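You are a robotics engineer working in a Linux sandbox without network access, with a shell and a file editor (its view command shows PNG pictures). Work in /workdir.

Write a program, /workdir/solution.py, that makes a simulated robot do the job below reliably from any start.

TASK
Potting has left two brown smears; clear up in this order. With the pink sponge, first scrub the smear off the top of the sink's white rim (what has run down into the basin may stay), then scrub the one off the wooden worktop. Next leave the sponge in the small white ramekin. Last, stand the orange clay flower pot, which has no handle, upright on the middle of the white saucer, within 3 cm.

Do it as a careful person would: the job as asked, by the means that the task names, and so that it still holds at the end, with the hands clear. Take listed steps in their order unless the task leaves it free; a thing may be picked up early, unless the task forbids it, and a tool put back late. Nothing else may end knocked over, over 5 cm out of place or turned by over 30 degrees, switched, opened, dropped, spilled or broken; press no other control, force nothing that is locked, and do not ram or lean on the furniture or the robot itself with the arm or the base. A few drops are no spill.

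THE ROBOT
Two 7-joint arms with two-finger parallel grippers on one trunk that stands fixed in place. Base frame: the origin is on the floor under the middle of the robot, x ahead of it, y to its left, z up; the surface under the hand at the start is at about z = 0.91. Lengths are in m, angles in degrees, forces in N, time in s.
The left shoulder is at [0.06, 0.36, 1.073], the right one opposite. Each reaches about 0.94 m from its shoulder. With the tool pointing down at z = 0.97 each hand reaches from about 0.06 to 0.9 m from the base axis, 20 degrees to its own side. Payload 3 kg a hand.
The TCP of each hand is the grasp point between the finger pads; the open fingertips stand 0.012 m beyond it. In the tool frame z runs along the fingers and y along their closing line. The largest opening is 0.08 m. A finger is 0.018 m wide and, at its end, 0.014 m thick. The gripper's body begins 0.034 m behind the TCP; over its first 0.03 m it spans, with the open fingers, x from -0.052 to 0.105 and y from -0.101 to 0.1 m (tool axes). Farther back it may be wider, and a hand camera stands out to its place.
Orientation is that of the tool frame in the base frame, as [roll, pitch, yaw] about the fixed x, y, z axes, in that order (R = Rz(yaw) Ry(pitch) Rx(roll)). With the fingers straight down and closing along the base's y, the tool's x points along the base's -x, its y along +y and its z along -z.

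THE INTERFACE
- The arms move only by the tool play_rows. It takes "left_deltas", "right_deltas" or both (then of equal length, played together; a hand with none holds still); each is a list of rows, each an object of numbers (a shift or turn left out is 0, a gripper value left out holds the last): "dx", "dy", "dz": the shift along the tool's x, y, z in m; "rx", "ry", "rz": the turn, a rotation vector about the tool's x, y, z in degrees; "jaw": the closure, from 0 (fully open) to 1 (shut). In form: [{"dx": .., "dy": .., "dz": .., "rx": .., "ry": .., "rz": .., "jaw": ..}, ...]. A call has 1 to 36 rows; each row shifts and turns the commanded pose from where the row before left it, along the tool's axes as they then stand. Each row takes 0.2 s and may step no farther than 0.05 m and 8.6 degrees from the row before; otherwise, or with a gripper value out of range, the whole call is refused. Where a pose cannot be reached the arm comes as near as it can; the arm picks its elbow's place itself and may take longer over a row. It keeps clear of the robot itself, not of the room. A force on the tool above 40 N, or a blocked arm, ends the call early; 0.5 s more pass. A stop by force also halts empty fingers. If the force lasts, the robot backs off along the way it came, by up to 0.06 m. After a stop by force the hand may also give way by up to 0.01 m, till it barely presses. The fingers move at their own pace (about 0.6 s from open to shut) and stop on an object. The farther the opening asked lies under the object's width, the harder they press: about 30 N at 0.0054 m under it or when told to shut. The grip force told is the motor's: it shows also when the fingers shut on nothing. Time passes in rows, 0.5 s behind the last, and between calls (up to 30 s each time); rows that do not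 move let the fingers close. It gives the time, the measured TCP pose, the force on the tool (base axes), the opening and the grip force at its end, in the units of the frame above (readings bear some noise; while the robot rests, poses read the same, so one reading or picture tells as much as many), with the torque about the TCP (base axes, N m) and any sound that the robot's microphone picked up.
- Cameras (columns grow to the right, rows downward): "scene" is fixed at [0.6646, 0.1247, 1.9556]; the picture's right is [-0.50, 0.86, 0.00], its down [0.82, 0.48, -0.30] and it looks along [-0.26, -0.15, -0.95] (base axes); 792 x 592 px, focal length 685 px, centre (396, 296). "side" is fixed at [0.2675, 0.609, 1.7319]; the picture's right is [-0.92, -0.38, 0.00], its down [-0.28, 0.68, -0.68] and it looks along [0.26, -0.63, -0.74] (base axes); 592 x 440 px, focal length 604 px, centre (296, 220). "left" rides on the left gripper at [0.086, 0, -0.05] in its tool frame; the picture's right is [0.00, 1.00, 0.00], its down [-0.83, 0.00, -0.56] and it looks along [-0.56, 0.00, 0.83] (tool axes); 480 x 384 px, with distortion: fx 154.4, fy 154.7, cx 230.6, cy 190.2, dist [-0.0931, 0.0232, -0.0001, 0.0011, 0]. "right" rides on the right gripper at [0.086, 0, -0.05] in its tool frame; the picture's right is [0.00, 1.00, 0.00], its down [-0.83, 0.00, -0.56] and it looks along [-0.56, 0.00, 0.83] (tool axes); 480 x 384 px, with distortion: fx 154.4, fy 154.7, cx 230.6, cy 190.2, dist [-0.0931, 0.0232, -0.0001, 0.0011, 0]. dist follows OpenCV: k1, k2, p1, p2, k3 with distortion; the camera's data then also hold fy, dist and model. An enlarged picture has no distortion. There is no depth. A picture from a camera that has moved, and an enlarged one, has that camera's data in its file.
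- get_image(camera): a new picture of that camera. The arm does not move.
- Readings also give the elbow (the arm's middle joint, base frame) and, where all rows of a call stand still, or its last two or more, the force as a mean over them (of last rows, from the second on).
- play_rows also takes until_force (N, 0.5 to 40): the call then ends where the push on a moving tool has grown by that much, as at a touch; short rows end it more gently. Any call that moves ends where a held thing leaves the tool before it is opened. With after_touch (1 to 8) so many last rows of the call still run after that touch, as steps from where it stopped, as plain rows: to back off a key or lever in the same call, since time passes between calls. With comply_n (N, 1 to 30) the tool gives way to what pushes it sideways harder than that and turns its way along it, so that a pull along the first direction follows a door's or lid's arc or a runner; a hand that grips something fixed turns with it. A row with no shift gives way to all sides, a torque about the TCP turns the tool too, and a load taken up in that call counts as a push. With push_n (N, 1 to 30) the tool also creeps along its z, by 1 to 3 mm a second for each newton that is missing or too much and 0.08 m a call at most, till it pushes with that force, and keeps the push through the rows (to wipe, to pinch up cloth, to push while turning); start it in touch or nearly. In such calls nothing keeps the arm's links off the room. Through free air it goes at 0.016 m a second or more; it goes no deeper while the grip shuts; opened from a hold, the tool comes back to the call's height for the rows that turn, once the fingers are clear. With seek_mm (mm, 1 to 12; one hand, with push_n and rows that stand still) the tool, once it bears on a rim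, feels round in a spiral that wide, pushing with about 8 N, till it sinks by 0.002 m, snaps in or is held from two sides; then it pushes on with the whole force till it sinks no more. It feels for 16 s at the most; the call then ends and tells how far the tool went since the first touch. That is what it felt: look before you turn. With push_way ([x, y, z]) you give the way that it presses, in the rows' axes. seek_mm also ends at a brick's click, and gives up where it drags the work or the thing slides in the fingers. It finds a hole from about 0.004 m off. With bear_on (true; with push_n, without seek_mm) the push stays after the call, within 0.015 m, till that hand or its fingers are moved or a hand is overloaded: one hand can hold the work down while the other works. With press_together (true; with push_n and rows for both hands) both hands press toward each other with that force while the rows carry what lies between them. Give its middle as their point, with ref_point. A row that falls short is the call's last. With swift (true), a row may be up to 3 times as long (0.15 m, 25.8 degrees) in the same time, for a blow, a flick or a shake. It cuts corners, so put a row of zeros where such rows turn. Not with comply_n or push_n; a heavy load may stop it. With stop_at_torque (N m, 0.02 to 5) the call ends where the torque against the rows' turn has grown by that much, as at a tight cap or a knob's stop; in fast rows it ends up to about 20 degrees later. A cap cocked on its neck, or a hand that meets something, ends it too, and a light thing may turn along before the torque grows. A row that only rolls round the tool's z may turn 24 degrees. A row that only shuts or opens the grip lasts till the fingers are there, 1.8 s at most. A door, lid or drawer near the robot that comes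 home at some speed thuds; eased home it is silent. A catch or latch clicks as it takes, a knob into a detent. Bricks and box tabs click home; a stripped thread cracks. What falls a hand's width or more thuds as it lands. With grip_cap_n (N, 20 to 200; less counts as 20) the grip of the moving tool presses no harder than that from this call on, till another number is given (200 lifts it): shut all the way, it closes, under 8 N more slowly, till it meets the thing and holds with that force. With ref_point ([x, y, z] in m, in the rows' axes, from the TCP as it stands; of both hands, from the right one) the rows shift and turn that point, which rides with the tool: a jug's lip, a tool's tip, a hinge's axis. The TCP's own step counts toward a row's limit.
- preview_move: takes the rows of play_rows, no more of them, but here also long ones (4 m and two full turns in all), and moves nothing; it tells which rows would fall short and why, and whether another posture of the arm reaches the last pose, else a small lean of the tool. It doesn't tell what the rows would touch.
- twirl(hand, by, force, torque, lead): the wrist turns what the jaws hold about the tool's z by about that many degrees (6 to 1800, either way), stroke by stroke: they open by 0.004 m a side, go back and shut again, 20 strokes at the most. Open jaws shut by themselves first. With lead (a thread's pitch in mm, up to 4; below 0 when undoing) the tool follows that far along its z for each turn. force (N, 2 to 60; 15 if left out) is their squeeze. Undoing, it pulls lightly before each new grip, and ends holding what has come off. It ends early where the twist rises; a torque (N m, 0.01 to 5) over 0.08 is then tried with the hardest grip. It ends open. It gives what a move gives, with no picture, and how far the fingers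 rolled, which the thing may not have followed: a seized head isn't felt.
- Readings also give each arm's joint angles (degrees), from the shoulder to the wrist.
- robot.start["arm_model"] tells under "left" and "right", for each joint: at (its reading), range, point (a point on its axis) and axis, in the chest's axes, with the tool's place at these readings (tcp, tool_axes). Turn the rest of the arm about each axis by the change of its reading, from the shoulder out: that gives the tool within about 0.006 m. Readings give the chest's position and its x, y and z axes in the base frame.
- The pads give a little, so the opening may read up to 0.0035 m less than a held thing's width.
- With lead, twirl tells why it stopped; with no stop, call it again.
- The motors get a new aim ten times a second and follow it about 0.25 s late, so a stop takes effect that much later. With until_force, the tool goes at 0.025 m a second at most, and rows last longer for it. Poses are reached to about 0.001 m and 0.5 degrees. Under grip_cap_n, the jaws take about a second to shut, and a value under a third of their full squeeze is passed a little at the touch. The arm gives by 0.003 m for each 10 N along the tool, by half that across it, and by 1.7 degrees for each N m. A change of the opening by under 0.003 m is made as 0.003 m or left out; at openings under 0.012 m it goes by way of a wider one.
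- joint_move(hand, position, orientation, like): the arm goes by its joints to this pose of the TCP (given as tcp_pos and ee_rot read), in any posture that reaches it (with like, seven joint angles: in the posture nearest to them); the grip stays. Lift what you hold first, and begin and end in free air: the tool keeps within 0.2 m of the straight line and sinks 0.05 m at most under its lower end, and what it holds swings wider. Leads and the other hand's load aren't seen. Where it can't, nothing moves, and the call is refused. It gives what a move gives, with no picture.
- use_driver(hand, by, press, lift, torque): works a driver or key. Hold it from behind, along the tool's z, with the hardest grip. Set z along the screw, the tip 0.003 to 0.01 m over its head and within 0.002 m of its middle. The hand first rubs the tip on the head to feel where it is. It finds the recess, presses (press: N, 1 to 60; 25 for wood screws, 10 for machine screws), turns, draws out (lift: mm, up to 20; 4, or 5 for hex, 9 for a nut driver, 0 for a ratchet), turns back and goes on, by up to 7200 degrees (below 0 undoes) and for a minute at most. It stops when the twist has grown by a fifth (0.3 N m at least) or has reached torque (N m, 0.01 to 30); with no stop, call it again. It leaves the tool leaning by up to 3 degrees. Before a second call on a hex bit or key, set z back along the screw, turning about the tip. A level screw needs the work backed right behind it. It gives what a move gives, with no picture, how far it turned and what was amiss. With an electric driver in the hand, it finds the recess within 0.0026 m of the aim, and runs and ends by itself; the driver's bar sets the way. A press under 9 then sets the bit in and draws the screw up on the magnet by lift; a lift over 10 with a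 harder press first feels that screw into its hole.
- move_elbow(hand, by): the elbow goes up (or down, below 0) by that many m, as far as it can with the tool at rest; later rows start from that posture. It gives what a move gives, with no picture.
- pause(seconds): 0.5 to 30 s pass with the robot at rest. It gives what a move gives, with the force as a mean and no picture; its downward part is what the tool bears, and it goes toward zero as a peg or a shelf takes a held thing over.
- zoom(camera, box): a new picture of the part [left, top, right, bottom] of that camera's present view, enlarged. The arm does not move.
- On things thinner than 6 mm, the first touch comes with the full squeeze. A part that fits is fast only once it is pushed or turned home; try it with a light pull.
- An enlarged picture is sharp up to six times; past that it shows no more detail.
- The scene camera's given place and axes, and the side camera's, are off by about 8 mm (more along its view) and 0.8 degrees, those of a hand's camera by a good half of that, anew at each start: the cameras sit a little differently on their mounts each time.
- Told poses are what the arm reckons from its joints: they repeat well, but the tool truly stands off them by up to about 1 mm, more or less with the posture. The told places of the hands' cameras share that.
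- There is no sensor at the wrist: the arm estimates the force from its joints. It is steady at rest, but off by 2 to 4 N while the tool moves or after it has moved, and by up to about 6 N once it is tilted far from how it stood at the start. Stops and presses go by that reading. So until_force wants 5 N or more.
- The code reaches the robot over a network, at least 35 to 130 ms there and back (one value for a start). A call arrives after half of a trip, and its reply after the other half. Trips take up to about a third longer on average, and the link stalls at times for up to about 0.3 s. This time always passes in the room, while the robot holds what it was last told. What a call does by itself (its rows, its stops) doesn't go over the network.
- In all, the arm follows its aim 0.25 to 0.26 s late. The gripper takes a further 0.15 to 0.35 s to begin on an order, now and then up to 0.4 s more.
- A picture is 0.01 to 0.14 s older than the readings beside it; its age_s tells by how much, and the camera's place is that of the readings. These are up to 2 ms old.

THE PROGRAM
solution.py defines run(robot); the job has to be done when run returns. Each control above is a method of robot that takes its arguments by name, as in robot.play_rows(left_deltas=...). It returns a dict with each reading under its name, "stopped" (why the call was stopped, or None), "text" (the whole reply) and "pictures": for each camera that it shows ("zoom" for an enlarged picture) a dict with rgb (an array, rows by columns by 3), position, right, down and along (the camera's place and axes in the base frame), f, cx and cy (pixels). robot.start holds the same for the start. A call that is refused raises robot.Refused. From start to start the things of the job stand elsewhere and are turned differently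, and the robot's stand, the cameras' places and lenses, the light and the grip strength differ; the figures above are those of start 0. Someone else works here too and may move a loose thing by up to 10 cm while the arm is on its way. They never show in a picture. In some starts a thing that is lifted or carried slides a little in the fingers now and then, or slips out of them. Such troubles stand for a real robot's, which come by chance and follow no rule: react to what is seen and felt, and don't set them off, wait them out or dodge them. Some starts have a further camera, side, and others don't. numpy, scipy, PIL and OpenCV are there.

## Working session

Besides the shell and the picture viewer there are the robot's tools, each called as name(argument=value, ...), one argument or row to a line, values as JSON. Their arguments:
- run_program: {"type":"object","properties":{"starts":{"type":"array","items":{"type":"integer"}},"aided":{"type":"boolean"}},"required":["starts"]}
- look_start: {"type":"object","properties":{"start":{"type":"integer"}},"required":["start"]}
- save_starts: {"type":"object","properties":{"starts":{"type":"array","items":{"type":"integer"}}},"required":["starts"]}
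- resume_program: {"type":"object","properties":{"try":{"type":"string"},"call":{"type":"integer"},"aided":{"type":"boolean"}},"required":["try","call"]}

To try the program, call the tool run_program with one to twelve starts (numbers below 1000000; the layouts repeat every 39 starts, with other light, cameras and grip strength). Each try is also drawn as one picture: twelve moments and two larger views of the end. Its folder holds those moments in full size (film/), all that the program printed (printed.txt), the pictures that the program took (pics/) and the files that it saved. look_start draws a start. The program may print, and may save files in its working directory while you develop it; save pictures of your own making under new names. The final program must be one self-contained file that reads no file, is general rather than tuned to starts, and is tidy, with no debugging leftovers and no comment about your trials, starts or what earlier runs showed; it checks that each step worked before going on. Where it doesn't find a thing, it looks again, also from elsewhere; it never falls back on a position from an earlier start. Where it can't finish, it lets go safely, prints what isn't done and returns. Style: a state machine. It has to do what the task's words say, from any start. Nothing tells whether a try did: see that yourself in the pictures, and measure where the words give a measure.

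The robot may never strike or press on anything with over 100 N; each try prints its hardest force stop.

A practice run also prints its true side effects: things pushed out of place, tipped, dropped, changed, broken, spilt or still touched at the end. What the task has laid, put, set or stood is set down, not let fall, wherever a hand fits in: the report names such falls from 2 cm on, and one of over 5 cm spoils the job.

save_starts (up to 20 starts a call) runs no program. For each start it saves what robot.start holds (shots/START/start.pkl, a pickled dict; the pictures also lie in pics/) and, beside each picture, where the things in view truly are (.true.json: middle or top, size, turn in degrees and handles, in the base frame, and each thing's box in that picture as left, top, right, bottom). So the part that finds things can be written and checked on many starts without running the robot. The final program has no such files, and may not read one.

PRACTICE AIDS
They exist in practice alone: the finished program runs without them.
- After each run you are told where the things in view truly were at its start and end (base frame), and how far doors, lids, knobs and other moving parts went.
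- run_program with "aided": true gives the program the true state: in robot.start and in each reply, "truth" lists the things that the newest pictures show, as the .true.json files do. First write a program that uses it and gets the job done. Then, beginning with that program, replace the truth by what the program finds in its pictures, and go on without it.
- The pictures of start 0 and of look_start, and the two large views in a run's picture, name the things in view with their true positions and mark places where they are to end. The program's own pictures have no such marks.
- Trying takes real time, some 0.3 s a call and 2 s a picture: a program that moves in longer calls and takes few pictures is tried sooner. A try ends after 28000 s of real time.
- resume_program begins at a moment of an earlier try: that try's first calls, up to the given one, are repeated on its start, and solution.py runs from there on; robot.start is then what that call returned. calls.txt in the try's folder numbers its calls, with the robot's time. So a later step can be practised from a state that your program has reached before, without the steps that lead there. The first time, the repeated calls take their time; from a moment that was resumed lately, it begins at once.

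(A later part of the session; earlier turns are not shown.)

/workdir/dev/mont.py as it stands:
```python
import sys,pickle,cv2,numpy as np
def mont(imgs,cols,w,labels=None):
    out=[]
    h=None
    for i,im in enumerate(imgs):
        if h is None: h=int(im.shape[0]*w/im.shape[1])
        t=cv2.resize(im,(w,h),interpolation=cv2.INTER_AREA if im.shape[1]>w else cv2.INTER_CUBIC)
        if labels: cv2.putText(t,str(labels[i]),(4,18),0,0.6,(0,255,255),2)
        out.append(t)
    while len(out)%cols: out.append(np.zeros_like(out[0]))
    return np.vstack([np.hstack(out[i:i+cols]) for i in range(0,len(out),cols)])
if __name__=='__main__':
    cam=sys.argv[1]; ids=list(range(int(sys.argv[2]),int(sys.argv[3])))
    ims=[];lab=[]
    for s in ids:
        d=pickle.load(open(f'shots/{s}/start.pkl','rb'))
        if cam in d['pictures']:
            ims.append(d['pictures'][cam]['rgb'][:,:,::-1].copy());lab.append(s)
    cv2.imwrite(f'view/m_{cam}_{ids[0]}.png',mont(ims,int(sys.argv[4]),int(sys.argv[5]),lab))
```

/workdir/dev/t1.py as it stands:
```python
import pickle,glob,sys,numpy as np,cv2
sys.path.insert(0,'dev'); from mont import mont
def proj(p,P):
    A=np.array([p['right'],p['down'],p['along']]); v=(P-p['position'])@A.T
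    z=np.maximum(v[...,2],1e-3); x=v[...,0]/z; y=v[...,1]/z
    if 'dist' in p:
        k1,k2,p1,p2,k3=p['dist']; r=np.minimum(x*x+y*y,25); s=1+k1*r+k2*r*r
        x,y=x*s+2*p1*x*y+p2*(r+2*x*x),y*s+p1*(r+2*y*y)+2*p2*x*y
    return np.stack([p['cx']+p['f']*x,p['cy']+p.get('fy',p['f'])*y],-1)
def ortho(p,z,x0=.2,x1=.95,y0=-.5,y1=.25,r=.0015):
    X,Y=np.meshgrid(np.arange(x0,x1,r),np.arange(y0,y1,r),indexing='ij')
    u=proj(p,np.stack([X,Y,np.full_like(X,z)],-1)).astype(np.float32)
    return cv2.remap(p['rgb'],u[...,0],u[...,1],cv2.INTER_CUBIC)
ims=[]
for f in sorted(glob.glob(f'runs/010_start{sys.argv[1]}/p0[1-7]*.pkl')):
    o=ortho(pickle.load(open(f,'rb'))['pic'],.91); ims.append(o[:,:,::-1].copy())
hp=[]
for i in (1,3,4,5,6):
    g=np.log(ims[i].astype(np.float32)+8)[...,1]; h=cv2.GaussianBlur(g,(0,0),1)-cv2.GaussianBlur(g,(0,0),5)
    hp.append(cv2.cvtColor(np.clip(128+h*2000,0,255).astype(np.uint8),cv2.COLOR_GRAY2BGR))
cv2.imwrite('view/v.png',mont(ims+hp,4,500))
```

View /workdir/view/v.png

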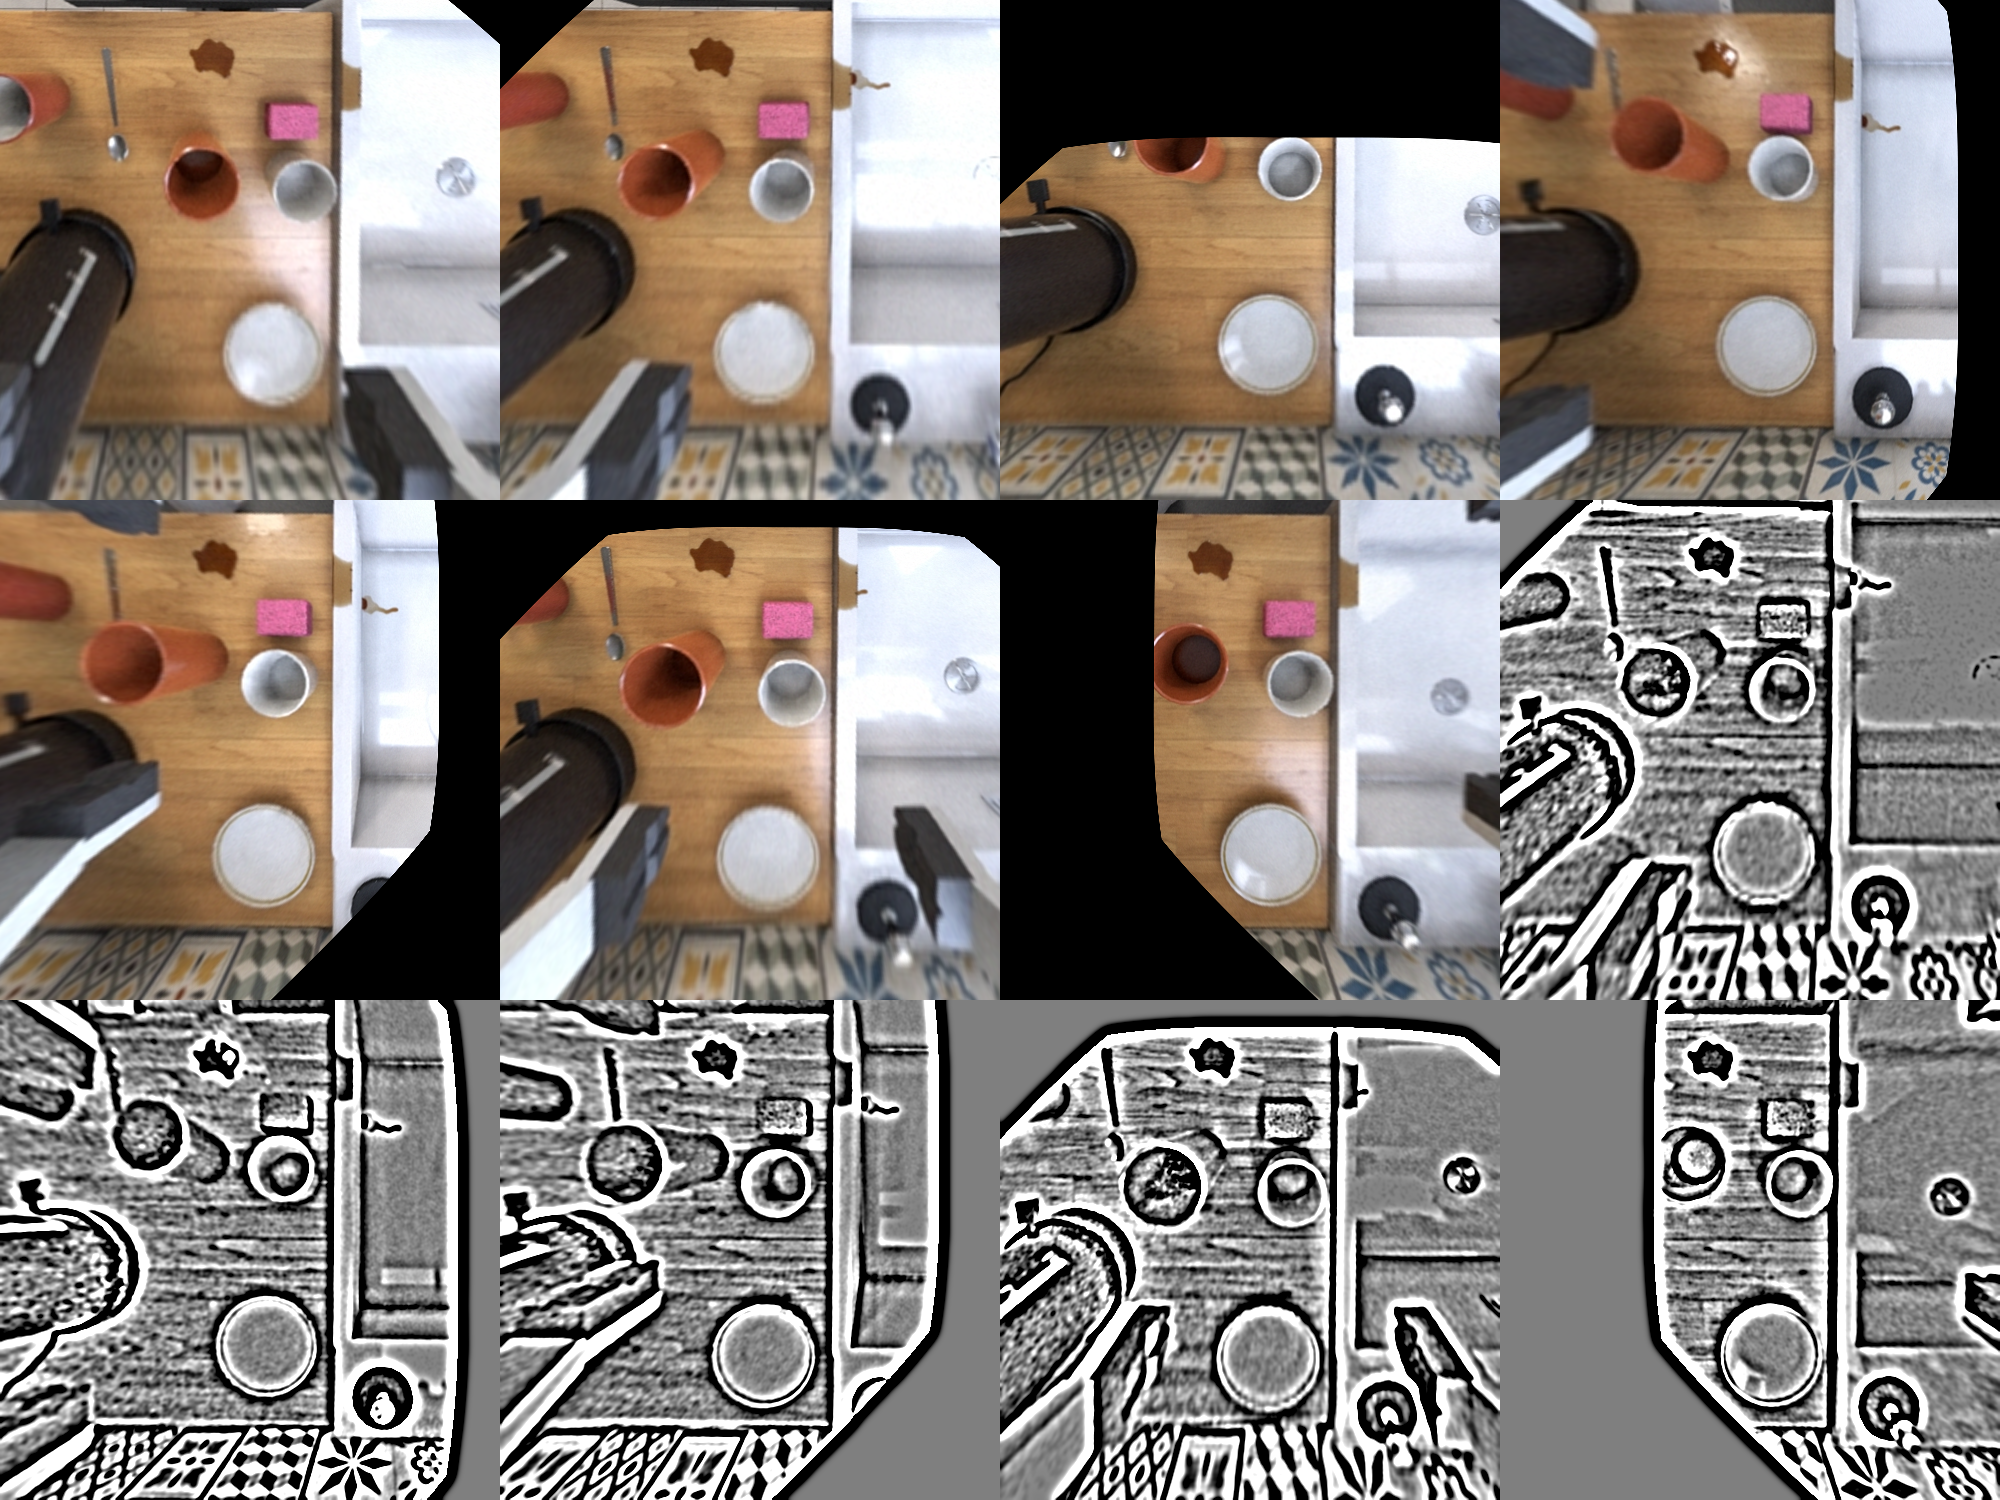

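```bash
cd /workdir; cat > dev/t2.py <<'E'
import pickle,glob,sys,numpy as np,cv2
sys.path.insert(0,'dev'); from mont import mont
exec(open('dev/t1.py').read().split('ims=[]')[0])
ims=[]
for run in sys.argv[1:]:
  fs=[f for f in sorted(glob.glob(f'runs/{run}/p0*.pkl')) if 'fingers' not in f]
  D=[pickle.load(open(f,'rb')) for f in fs]
  T={t['name']:t for d in D for t in d['read']['truth']}
  for n,z,R in (('ramekin',.955,.042),('flower pot',.99,.045),('saucer',.931,.07)):
    c=T[n]['centre']; h=R*1.7
    for d in D[:7]:
        o=ortho(d['pic'],z,c[0]-h,c[0]+h,c[1]-h,c[1]+h,h/130)[:260,:260,::-1].copy()
        for a in np.arange(0,6.28,.3): cv2.circle(o,(int(130+R/h*130*np.cos(a)),int(130+R/h*130*np.sin(a))),1,(0,255,0),-1)
        ims.append(o)
cv2.imwrite('view/v.png',mont(ims,7,260))
E
python3 dev/t2.py 009_start30 010_start36
```

```text
(no output)
```

View /workdir/view/v.png

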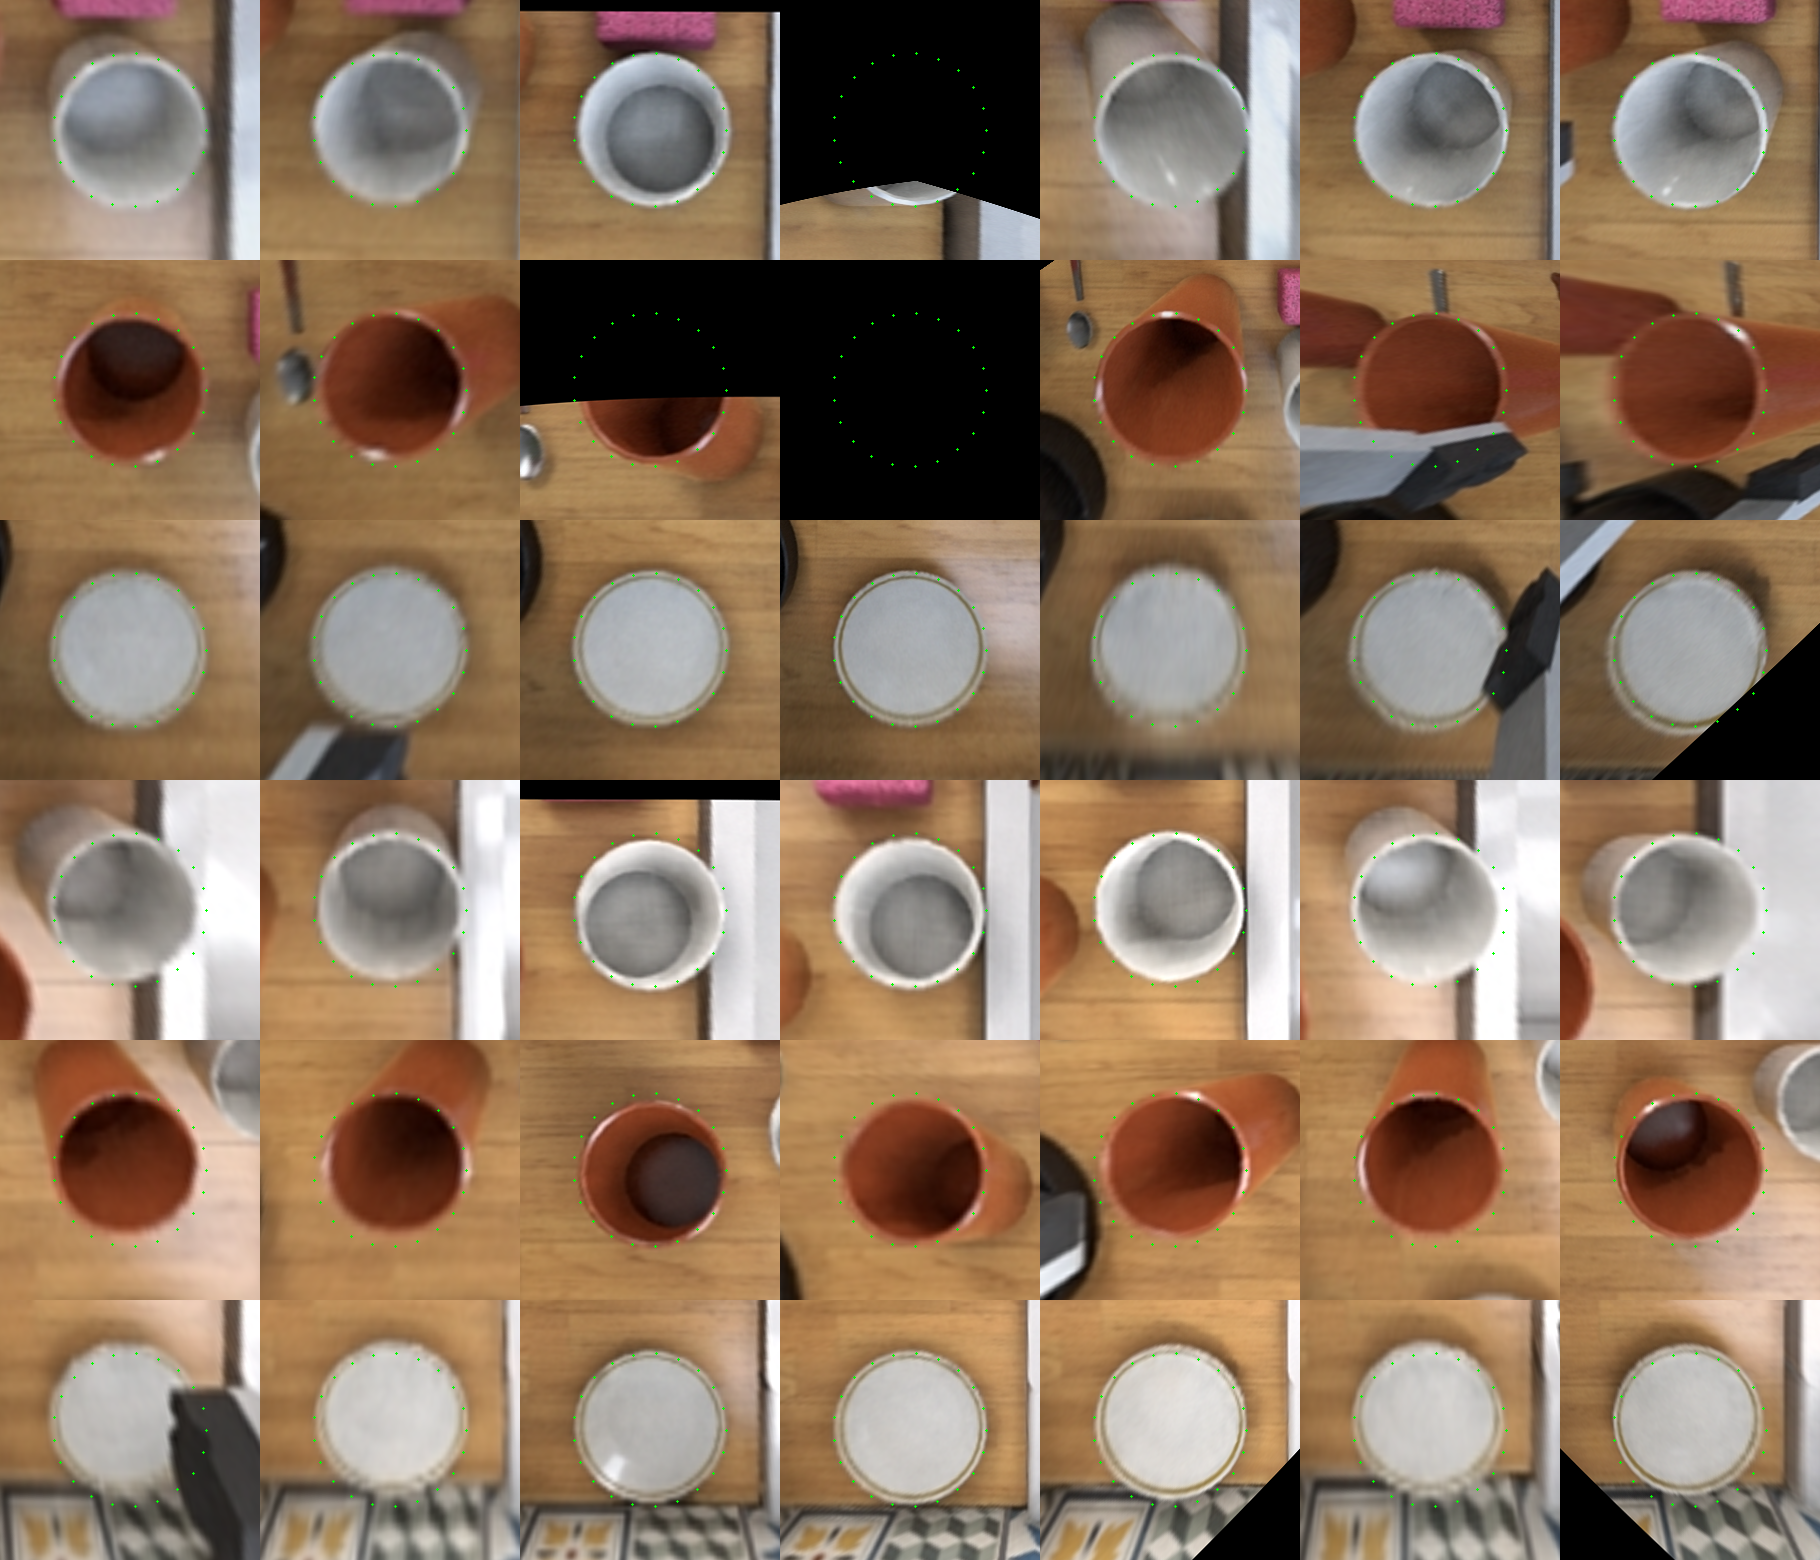

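```bash
mkdir -p /workdir/dev/src; cd /workdir; cat > dev/src/a_head.py <<'E'
"""Scrub two smears off with the sponge, leave it in the ramekin, stand the flower pot on the saucer.

The right arm does the job and sees it through its hand camera; the left arm only moves aside.
"""
import itertools
from collections import Counter, namedtuple

import cv2
import numpy as np
from scipy import ndimage
from scipy.optimize import least_squares
from scipy.spatial.transform import Rotation

# Heights of the room and sizes of the things (m).
WORKTOP = 0.91
RIM = WORKTOP + 0.02
BASIN = WORKTOP - 0.11
RIM_WIDTH = 0.028
SPONGE = np.array([0.066, 0.046, 0.025])

# A round thing is known by its colour and by the step in brightness round its lip: `edge` is the
# radius of that step, `channel` the colour that shows it best and `sign` its direction outward.
Round = namedtuple("Round", "name radius foot height colour edge channel sign")
RAMEKIN = Round("ramekin", 0.042, 0.036, 0.045, "white", 0.0415, 2, -1)
SAUCER = Round("saucer", 0.070, 0.055, 0.021, "white", 0.0695, 2, -1)
POT = Round("flower pot", 0.045, 0.034, 0.080, "clay", 0.0425, 1, 1)
ROUND_THINGS = (RAMEKIN, SAUCER, POT)

CAMERA = np.array([0.086, 0.0, -0.05])
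FULL_OPENING = 0.08
FINGERTIP = 0.012


# ---------------------------------------------------------------- geometry

def heading(degrees):
    """Unit vector(s) in the floor plane."""
    angle = np.radians(degrees)
    return np.stack([np.cos(angle), np.sin(angle)], -1)


def at_height(xy, z):
    xy = np.asarray(xy, float)[..., :2]
    return np.concatenate([xy, np.full(xy.shape[:-1] + (1,), z)], -1)


def pointing_down(yaw, lean=0.0):
    """Tool axes: the camera looks toward `yaw`, the wrist leans to the camera's side by `lean`."""
    spin = Rotation.from_euler("z", yaw, degrees=True).as_matrix()
    return spin @ np.diag([-1.0, 1.0, -1.0]) @ Rotation.from_euler("y", -lean, degrees=True).as_matrix()


def corners(low, high):
    return np.array(list(itertools.product(*zip(low, high))), float)


def hand_boxes(opening):
    """The hand as boxes in the tool frame; the first four are the fingers."""
    boxes = []
    for side in (1, -1):
        for half_width, thickness, z0, z1 in ((0.009, 0.014, -0.004, FINGERTIP), (0.0105, 0.026, -0.034, -0.004)):
            y0, y1 = sorted((side * opening / 2, side * (opening / 2 + thickness)))
            boxes.append(((-half_width, y0, z0), (half_width, y1, z1)))
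    return boxes + [((-0.031, -0.102, -0.105), (0.031, 0.102, -0.034)),
                    ((-0.052, -0.02, -0.08), (-0.028, 0.02, -0.044)),
                    ((0.03, -0.014, -0.081), (0.105, 0.014, -0.045)),
                    ((-0.07, -0.07, -0.2), (0.07, 0.07, -0.12))]


class Grid:
    """A raster over the floor plane; rows run along x, columns along y."""

    def __init__(self, low, high, cell):
        self.low, self.cell = np.array(low, float), cell
        self.x, self.y = np.meshgrid(*(np.arange(a, b, cell) for a, b in zip(low, high)), indexing="ij")
        self.xy = np.stack([self.x, self.y], -1)

    @classmethod
    def around(cls, centre, reach, cell):
        return cls(np.subtract(centre[:2], reach), np.add(centre[:2], reach), cell)

    def at(self, z):
        return at_height(self.xy, z)

    def distance(self, centre):
        return np.hypot(self.x - centre[0], self.y - centre[1])

    def index(self, xy):
        cells = np.rint((np.asarray(xy)[..., :2] - self.low) / self.cell).astype(int)
        return tuple(np.moveaxis(np.clip(cells, 0, np.array(self.x.shape) - 1), -1, 0))

    def disc(self, diameter):
        size = int(diameter / self.cell) // 2 * 2 + 1
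        return cv2.getStructuringElement(cv2.MORPH_ELLIPSE, (size, size))

    def opened(self, mask, diameter):
        """The mask without its parts that are narrower than `diameter`."""
        return cv2.morphologyEx(mask.astype(np.uint8), cv2.MORPH_OPEN, self.disc(diameter)) > 0


def blobs(mask):
    """The connected parts of a mask, largest first."""
    labels, count = ndimage.label(mask, np.ones((3, 3)))
    sizes = np.bincount(labels.ravel(), minlength=count + 1)[1:]
    return [labels == label + 1 for label in np.argsort(-sizes)[:12]]

E
cat > dev/src/b_view.py <<'E'

# ---------------------------------------------------------------- pictures

class View:
    """One picture of the hand camera: its geometry and what colour each pixel has."""

    def __init__(self, picture, opening):
        self.log = np.log(cv2.GaussianBlur(np.asarray(picture["rgb"], np.float32), (0, 0), 0.6) + 8)
        self.chroma = self.log[..., :2] - self.log[..., 1:]
        self.told_position = np.array(picture["position"], float)
        self.told_axes = np.array([picture[key] for key in ("right", "down", "along")], float)
        self.focal = np.array([picture["f"], picture.get("fy", picture["f"])])
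        self.centre = np.array([picture["cx"], picture["cy"]])
        self.distortion = np.array(picture.get("dist", np.zeros(5)), float)
        self.opening = opening
        self.remount(np.zeros(6))

    def remount(self, mount):
        """Apply the mount's error: a rotation vector and a shift, both in the camera's axes."""
        self.axes = Rotation.from_rotvec(mount[:3]).as_matrix() @ self.told_axes
        self.position = self.told_position + mount[3:] @ self.told_axes

    def interpret(self, mount, wood):
        """Sort the pixels by their tint against the wood's, and mask the hand out."""
        self.remount(mount)
        self.red, self.yellow = np.moveaxis(self.chroma - wood, -1, 0)
        self.warmth = self.red - 0.55 * self.yellow
        woody = (np.abs(self.red) < 0.1) & (np.abs(self.yellow) < 0.15)
        self.light = self.log[..., 0] - np.median(self.log[..., 0][woody] if woody.any() else self.log[..., 0])
        self.colours = {
            "pink": (self.warmth > 0.4) & (self.yellow < -0.42),
            "clay": (self.warmth > 0.15) & (self.yellow > -0.2),
            "white": (self.red < -0.13) & (self.yellow < -0.2) & (self.light > -0.75),
            "wood": (np.abs(self.warmth) < 0.11) & (self.light > -0.9) & (self.yellow > -0.3),
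        }
        self.open = self.beside_hand()
        return self

    def beside_hand(self):
        hand = np.zeros(self.log.shape[:2], np.uint8)
        along = np.array([-0.56, 0.0, 0.83])
        in_tool = np.array([[0.0, 1.0, 0.0], [-along[2], 0.0, along[0]], along])
        for box in hand_boxes(self.opening)[:4]:
            points = self.told_position + (corners(*box) - CAMERA) @ in_tool.T @ self.told_axes
            cv2.fillConvexPoly(hand, cv2.convexHull(self.pixels(points).astype(np.int32)), 1)
        hand[int(self.centre[1] + 0.8 * self.focal[1]):] = 1
        hand[0], hand[:, 0], hand[:, -1] = 1, 1, 1
        return cv2.dilate(hand, np.ones((9, 9), np.uint8)) == 0

    def slopes(self, points):
        """Where points lie in the ideal, undistorted picture of focal length 1."""
        seen = (points - self.position) @ self.axes.T
        return np.clip(seen[..., :2] / np.maximum(seen[..., 2:], 1e-4), -9, 9)

    def pixels(self, points):
        x, y = np.moveaxis(self.slopes(points), -1, 0)
        k1, k2, p1, p2, k3 = self.distortion
        r2 = x * x + y * y
        radial = 1 + r2 * (k1 + r2 * (k2 + r2 * k3))
        bent = np.stack([x * radial + 2 * p1 * x * y + p2 * (r2 + 2 * x * x),
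                         y * radial + 2 * p2 * x * y + p1 * (r2 + 2 * y * y)], -1)
        return self.centre + self.focal * bent

    def undistort(self, pixels):
        lens = np.array([[self.focal[0], 0, self.centre[0]], [0, self.focal[1], self.centre[1]], [0, 0, 1]])
        until = (cv2.TERM_CRITERIA_COUNT, 30, 0)
        pixels = np.asarray(pixels, float).reshape(-1, 1, 2)
        return cv2.undistortPointsIter(pixels, lens, self.distortion, None, None, until)[:, 0]

    def on_plane(self, slopes, z):
        """Where the rays with these slopes meet the level plane at height z."""
        rays = at_height(slopes, 1.0) @ self.axes
        return self.position[:2] + rays[..., :2] * (z - self.position[2]) / np.minimum(rays[..., 2:], -1e-3)

    def sample(self, points, *layers):
        """The layers' values at a 2-D array of points; 0 outside the picture."""
        where = self.pixels(points).astype(np.float32)
        return [cv2.remap(np.asarray(layer, np.float32), where, None, cv2.INTER_LINEAR) for layer in layers]

    def clear_of(self, *colours):
        """The pixels that show neither the hand nor anything of these colours."""
        hidden = np.zeros(self.open.shape, np.uint8)
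        for colour in colours:
            hidden |= cv2.morphologyEx(self.colours[colour].astype(np.uint8), cv2.MORPH_OPEN, np.ones((3, 3), np.uint8))
        return self.open & (cv2.dilate(hidden, np.ones((7, 7), np.uint8)) == 0)


def wood_tint(views):
    """The commonest warm tint in these views, which is the worktop's."""
    tints = np.concatenate([view.chroma[::3, ::3].reshape(-1, 2) for view in views])
    tints = tints[(tints[:, 0] > 0.12) & (tints[:, 1] > 0.2)]
    tint = np.median(tints, axis=0)
    for reach in (0.15, 0.1, 0.1):
        tint = np.median(tints[np.linalg.norm(tints - tint, axis=1) < reach], axis=0)
    return tint

E
cat > dev/src/c_round.py <<'E'

# ---------------------------------------------------------------- finding the round things

def unhidden(view, kind):
    return view.clear_of("pink") if kind is POT else view.clear_of("pink", "clay")


def round_scores(views, kind, grid, base=WORKTOP):
    """For each cell, how much the views look as if the thing stood there (0 to 1)."""
    kernel = Grid.around((0, 0), (int(kind.edge / grid.cell) + 3) * grid.cell + 1e-6, grid.cell)
    radius = kernel.distance((0, 0))
    ring = np.exp(-0.5 * ((radius - kind.edge) / grid.cell) ** 2)
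    ring /= ring.sum()
    inside = (radius < kind.edge) / np.sum(radius < kind.edge)
    total, weight = 0.0, 0.0
    for view in views:
        seen, shade, colour = view.sample(grid.at(base + kind.height), unhidden(view, kind),
                                          view.log[..., kind.channel], view.colours[kind.colour])
        seen = cv2.erode(seen, np.ones((3, 3)))
        slope = np.gradient(cv2.GaussianBlur(shade, (0, 0), 0.002 / grid.cell), grid.cell)
        scale = kind.sign * seen / np.sqrt(slope[0] ** 2 + slope[1] ** 2 + 12 ** 2)
        step = sum(spread(part * scale, ring * axis / np.maximum(radius, 1e-6))
                   for part, axis in zip(slope, (kernel.x, kernel.y)))
        filled = spread(colour * seen, inside) / np.maximum(spread(seen, inside), 0.05)
        total = total + step * filled
        weight = weight + spread(seen, ring)
    return total / np.maximum(weight, 0.3 * len(views))


def spread(layer, kernel):
    return cv2.filter2D(layer.astype(np.float32), -1, kernel.astype(np.float32), borderType=cv2.BORDER_CONSTANT)


def lip_points(view, kind, centre, reach, base=WORKTOP):
    """Points of the step round the lip, within `reach` of where a thing at `centre` would show it."""
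    offsets = np.linspace(-reach - 0.002, reach + 0.002, 41)
    spokes = heading(np.arange(0, 360, 4.0))
    points = at_height(centre + spokes[:, None] * (kind.edge + offsets)[:, None], base + kind.height)
    seen, shade = view.sample(points, unhidden(view, kind), view.log[..., kind.channel])
    pitch = offsets[1] - offsets[0]
    step = kind.sign * ndimage.gaussian_filter(shade, (0.7, 0.0007 / pitch), order=(0, 1), mode=("wrap", "nearest")) / pitch
    best = np.argmax(step * np.exp(-0.5 * (offsets / reach) ** 2), axis=1)
    for _ in range(6):
        best = np.clip(best, 1, len(offsets) - 2)
        near = np.take_along_axis(step, best[:, None] + [-1, 0, 1], 1)
        best = best + np.argmax(near, axis=1) - 1
    bend = near[:, 0] - 2 * near[:, 1] + near[:, 2]
    good = (seen.min(axis=1) > 0.9) & (near[:, 1] > 15) & (np.argmax(near, axis=1) == 1) & (bend < 0)
    radii = kind.edge + offsets[best[good]] + 0.5 * pitch * (near[good, 0] - near[good, 2]) / bend[good]
    return centre + spokes[good] * radii[:, None]


def fit_round(views, kind, centre, base=WORKTOP):
    """The middle of the lip's circle, and the share of that circle which the views bear out."""
    for reach in (0.005, 0.003):
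        points = np.concatenate([lip_points(view, kind, centre, reach, base) for view in views])
        if len(points) < 12:
            return centre, 0.0
        fit = least_squares(lambda c: 1000 * (np.linalg.norm(points - c, axis=1) - kind.edge), centre,
                            loss="cauchy", f_scale=1.0, x_scale=0.001)
        centre = fit.x
    arms = (points - centre)[np.abs(fit.fun) < 2.0]
    return centre, len(set(np.degrees(np.arctan2(arms[:, 1], arms[:, 0])) // 6)) / 60

E
cat > dev/ds.py <<'E'
import pickle,glob,sys,types,numpy as np,cv2
sys.path.insert(0,'/workdir/dev')
from mont import mont
np.set_printoptions(precision=4,suppress=True,linewidth=170)
def load():
    m=types.ModuleType('sol'); src=''.join(open(f).read() for f in sorted(glob.glob('/workdir/dev/src/*.py')))
    open('/tmp/sol_all.py','w').write(src); exec(compile(src,'/tmp/sol_all.py','exec'),m.__dict__); return m
S=load()
def runs(pat='0[01][09]'): return sorted(glob.glob(f'/workdir/runs/{pat}_start*'))
def dataset(run):
    fs=[f for f in sorted(glob.glob(f'{run}/p0*.pkl')) if 'fingers' not in f]
    D=[pickle.load(open(f,'rb')) for f in fs]
    V=[S.View(d['pic'],.08) for d in D]
    for v,d,f in zip(V,D,fs):
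        v.rgb=d['pic']['rgb']; v.tag=f.split('/')[-1][4:-10]; v.truth={t['name']:t for t in d['read']['truth']}
    T={}
    for v in V[::-1]: T.update(v.truth)
    wood=S.wood_tint(V[:3])
    for v in V: v.interpret(np.zeros(6),wood)
    return V,T,wood
E
cat > dev/t3.py <<'E'
from ds import *
import time
ims=[]
for run in runs():
    V,T,wood=dataset(run)
    g=S.Grid((.15,-.5),(1.0,.25),.003)
    out=[]
    t=time.time()
    for k in S.ROUND_THINGS:
        sc=S.round_scores(V[:4] if '010' in run else V[:3],k,g); c=np.array(T[k.name]['centre'][:2])
        near=g.distance(c)<.03
        i=np.unravel_index(np.argmax(sc*near),sc.shape); j=np.unravel_index(np.argmax(sc*~near),sc.shape)
        out.append('%s %.2f e%4.1f | %.2f at %s'%(k.name[:3],sc[i],1000*np.linalg.norm(g.xy[i]-c),sc[j],np.round(g.xy[j]-T['pink sponge']['centre'][:2],2)))
    print(run[-7:],wood,*out,'%.1fs'%(time.time()-t))
    v=V[1]; o=v.rgb[:,:,::-1].copy()//3
    for n,col in (('wood',(0,120,0)),('white',(255,255,255)),('clay',(0,128,255)),('pink',(255,0,255))): o[v.colours[n]]=col
    o[~v.open]=v.rgb[:,:,::-1][~v.open]
    ims.append(o)
cv2.imwrite('/workdir/view/v.png',mont(ims,4,480))
E
cd dev; python3 t3.py
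```

```text
_start1 [0.2659 0.4386] ram 0.30 e 6.3 | 0.43 at [0.38 0.21] sau 0.94 e 5.0 | 0.50 at [0.39 0.26] flo 0.70 e 4.1 | 0.29 at [ 0.04 -0.11] 0.3s
start10 [0.281  0.4158] ram 0.32 e 2.2 | 0.41 at [ 0.29 -0.09] sau 0.92 e 6.7 | 0.34 at [-0.24 -0.03] flo 0.75 e 2.0 | 0.26 at [ 0.04 -0.1 ] 0.2s
start14 [0.3192 0.4818] ram 0.36 e 4.1 | 0.50 at [ 0.01 -0.53] sau 0.88 e 7.0 | 0.36 at [-0.13  0.13] flo 0.72 e 4.1 | 0.35 at [ 0.06 -0.03] 0.2s
start19 [0.2793 0.4566] ram 0.27 e 3.2 | 0.43 at [ 0.6  -0.35] sau 0.88 e 4.5 | 0.39 at [0.38 0.24] flo 0.65 e 1.0 | 0.28 at [ 0.09 -0.11] 0.2s
start28 [0.2743 0.4329] ram 0.63 e11.2 | 0.44 at [ 0.33 -0.06] sau 0.86 e17.9 | 0.60 at [ 0.37 -0.09] flo 0.71 e13.0 | 0.37 at [ 0.13 -0.11] 0.3s
start30 [0.2525 0.405 ] ram 0.70 e 2.2 | 0.42 at [ 0.3  -0.12] sau 0.95 e 1.0 | 0.38 at [0.39 0.14] flo 0.73 e 4.1 | 0.33 at [-0.04 -0.32] 0.3s
start34 [0.295  0.4563] ram 0.25 e 9.0 | 0.44 at [0.39 0.2 ] sau 0.92 e 8.1 | 0.48 at [0.38 0.24] flo 0.77 e 8.9 | 0.25 at [ 0.05 -0.15] 0.2s
_start8 [0.2512 0.3967] ram 0.36 e 6.7 | 0.47 at [ 0.33 -0.07] sau 0.86 e 9.2 | 0.39 at [ 0.35 -0.05] flo 0.57 e 7.8 | 0.26 at [ 0.13 -0.14] 0.3s
start13 [0.3074 0.4597] ram 0.34 e 4.5 | 0.42 at [ 0.37 -0.  ] sau 0.76 e 5.7 | 0.40 at [0.39 0.24] flo 0.63 e 6.7 | 0.28 at [-0.03 -0.32] 0.3s
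_start2 [0.311  0.4625] ram 0.53 e 5.0 | 0.43 at [ 0.31 -0.04] sau 0.86 e 5.0 | 0.40 at [0.39 0.26] flo 0.72 e 4.2 | 0.26 at [ 0.11 -0.12] 0.3s
start20 [0.2757 0.4017] ram 0.45 e 5.0 | 0.42 at [ 0.32 -0.04] sau 0.89 e 2.2 | 0.41 at [0.38 0.25] flo 0.78 e 4.1 | 0.27 at [ 0.07 -0.1 ] 0.3s
start24 [0.302  0.4339] ram 0.37 e 8.2 | 0.37 at [ 0.23 -0.08] sau 0.70 e 5.7 | 0.38 at [0.38 0.24] flo 0.62 e 6.7 | 0.27 at [ 0.07 -0.16] 0.3s
start26 [0.2536 0.4122] ram 0.36 e 6.1 | 0.41 at [ 0.02 -0.53] sau 0.75 e 9.2 | 0.31 at [0.35 0.22] flo 0.61 e 8.2 | 0.24 at [ 0.04 -0.12] 0.3s
start36 [0.2783 0.4269] ram 0.31 e 1.0 | 0.40 at [ 0.35 -0.05] sau 0.86 e 4.0 | 0.43 at [0.38 0.24] flo 0.71 e 3.2 | 0.25 at [-0.03 -0.28] 0.3s
start38 [0.2594 0.3935] ram 0.33 e 2.0 | 0.44 at [ 0.33 -0.02] sau 0.92 e 2.0 | 0.43 at [0.39 0.25] flo 0.70 e 4.2 | 0.28 at [ 0.13 -0.08] 0.3s
_start5 [0.2911 0.4404] ram 0.44 e 3.0 | 0.41 at [ 0.28 -0.09] sau 0.84 e 3.2 | 0.47 at [0.38 0.25] flo 0.66 e 4.2 | 0.26 at [ 0.02 -0.15] 0.3s
```

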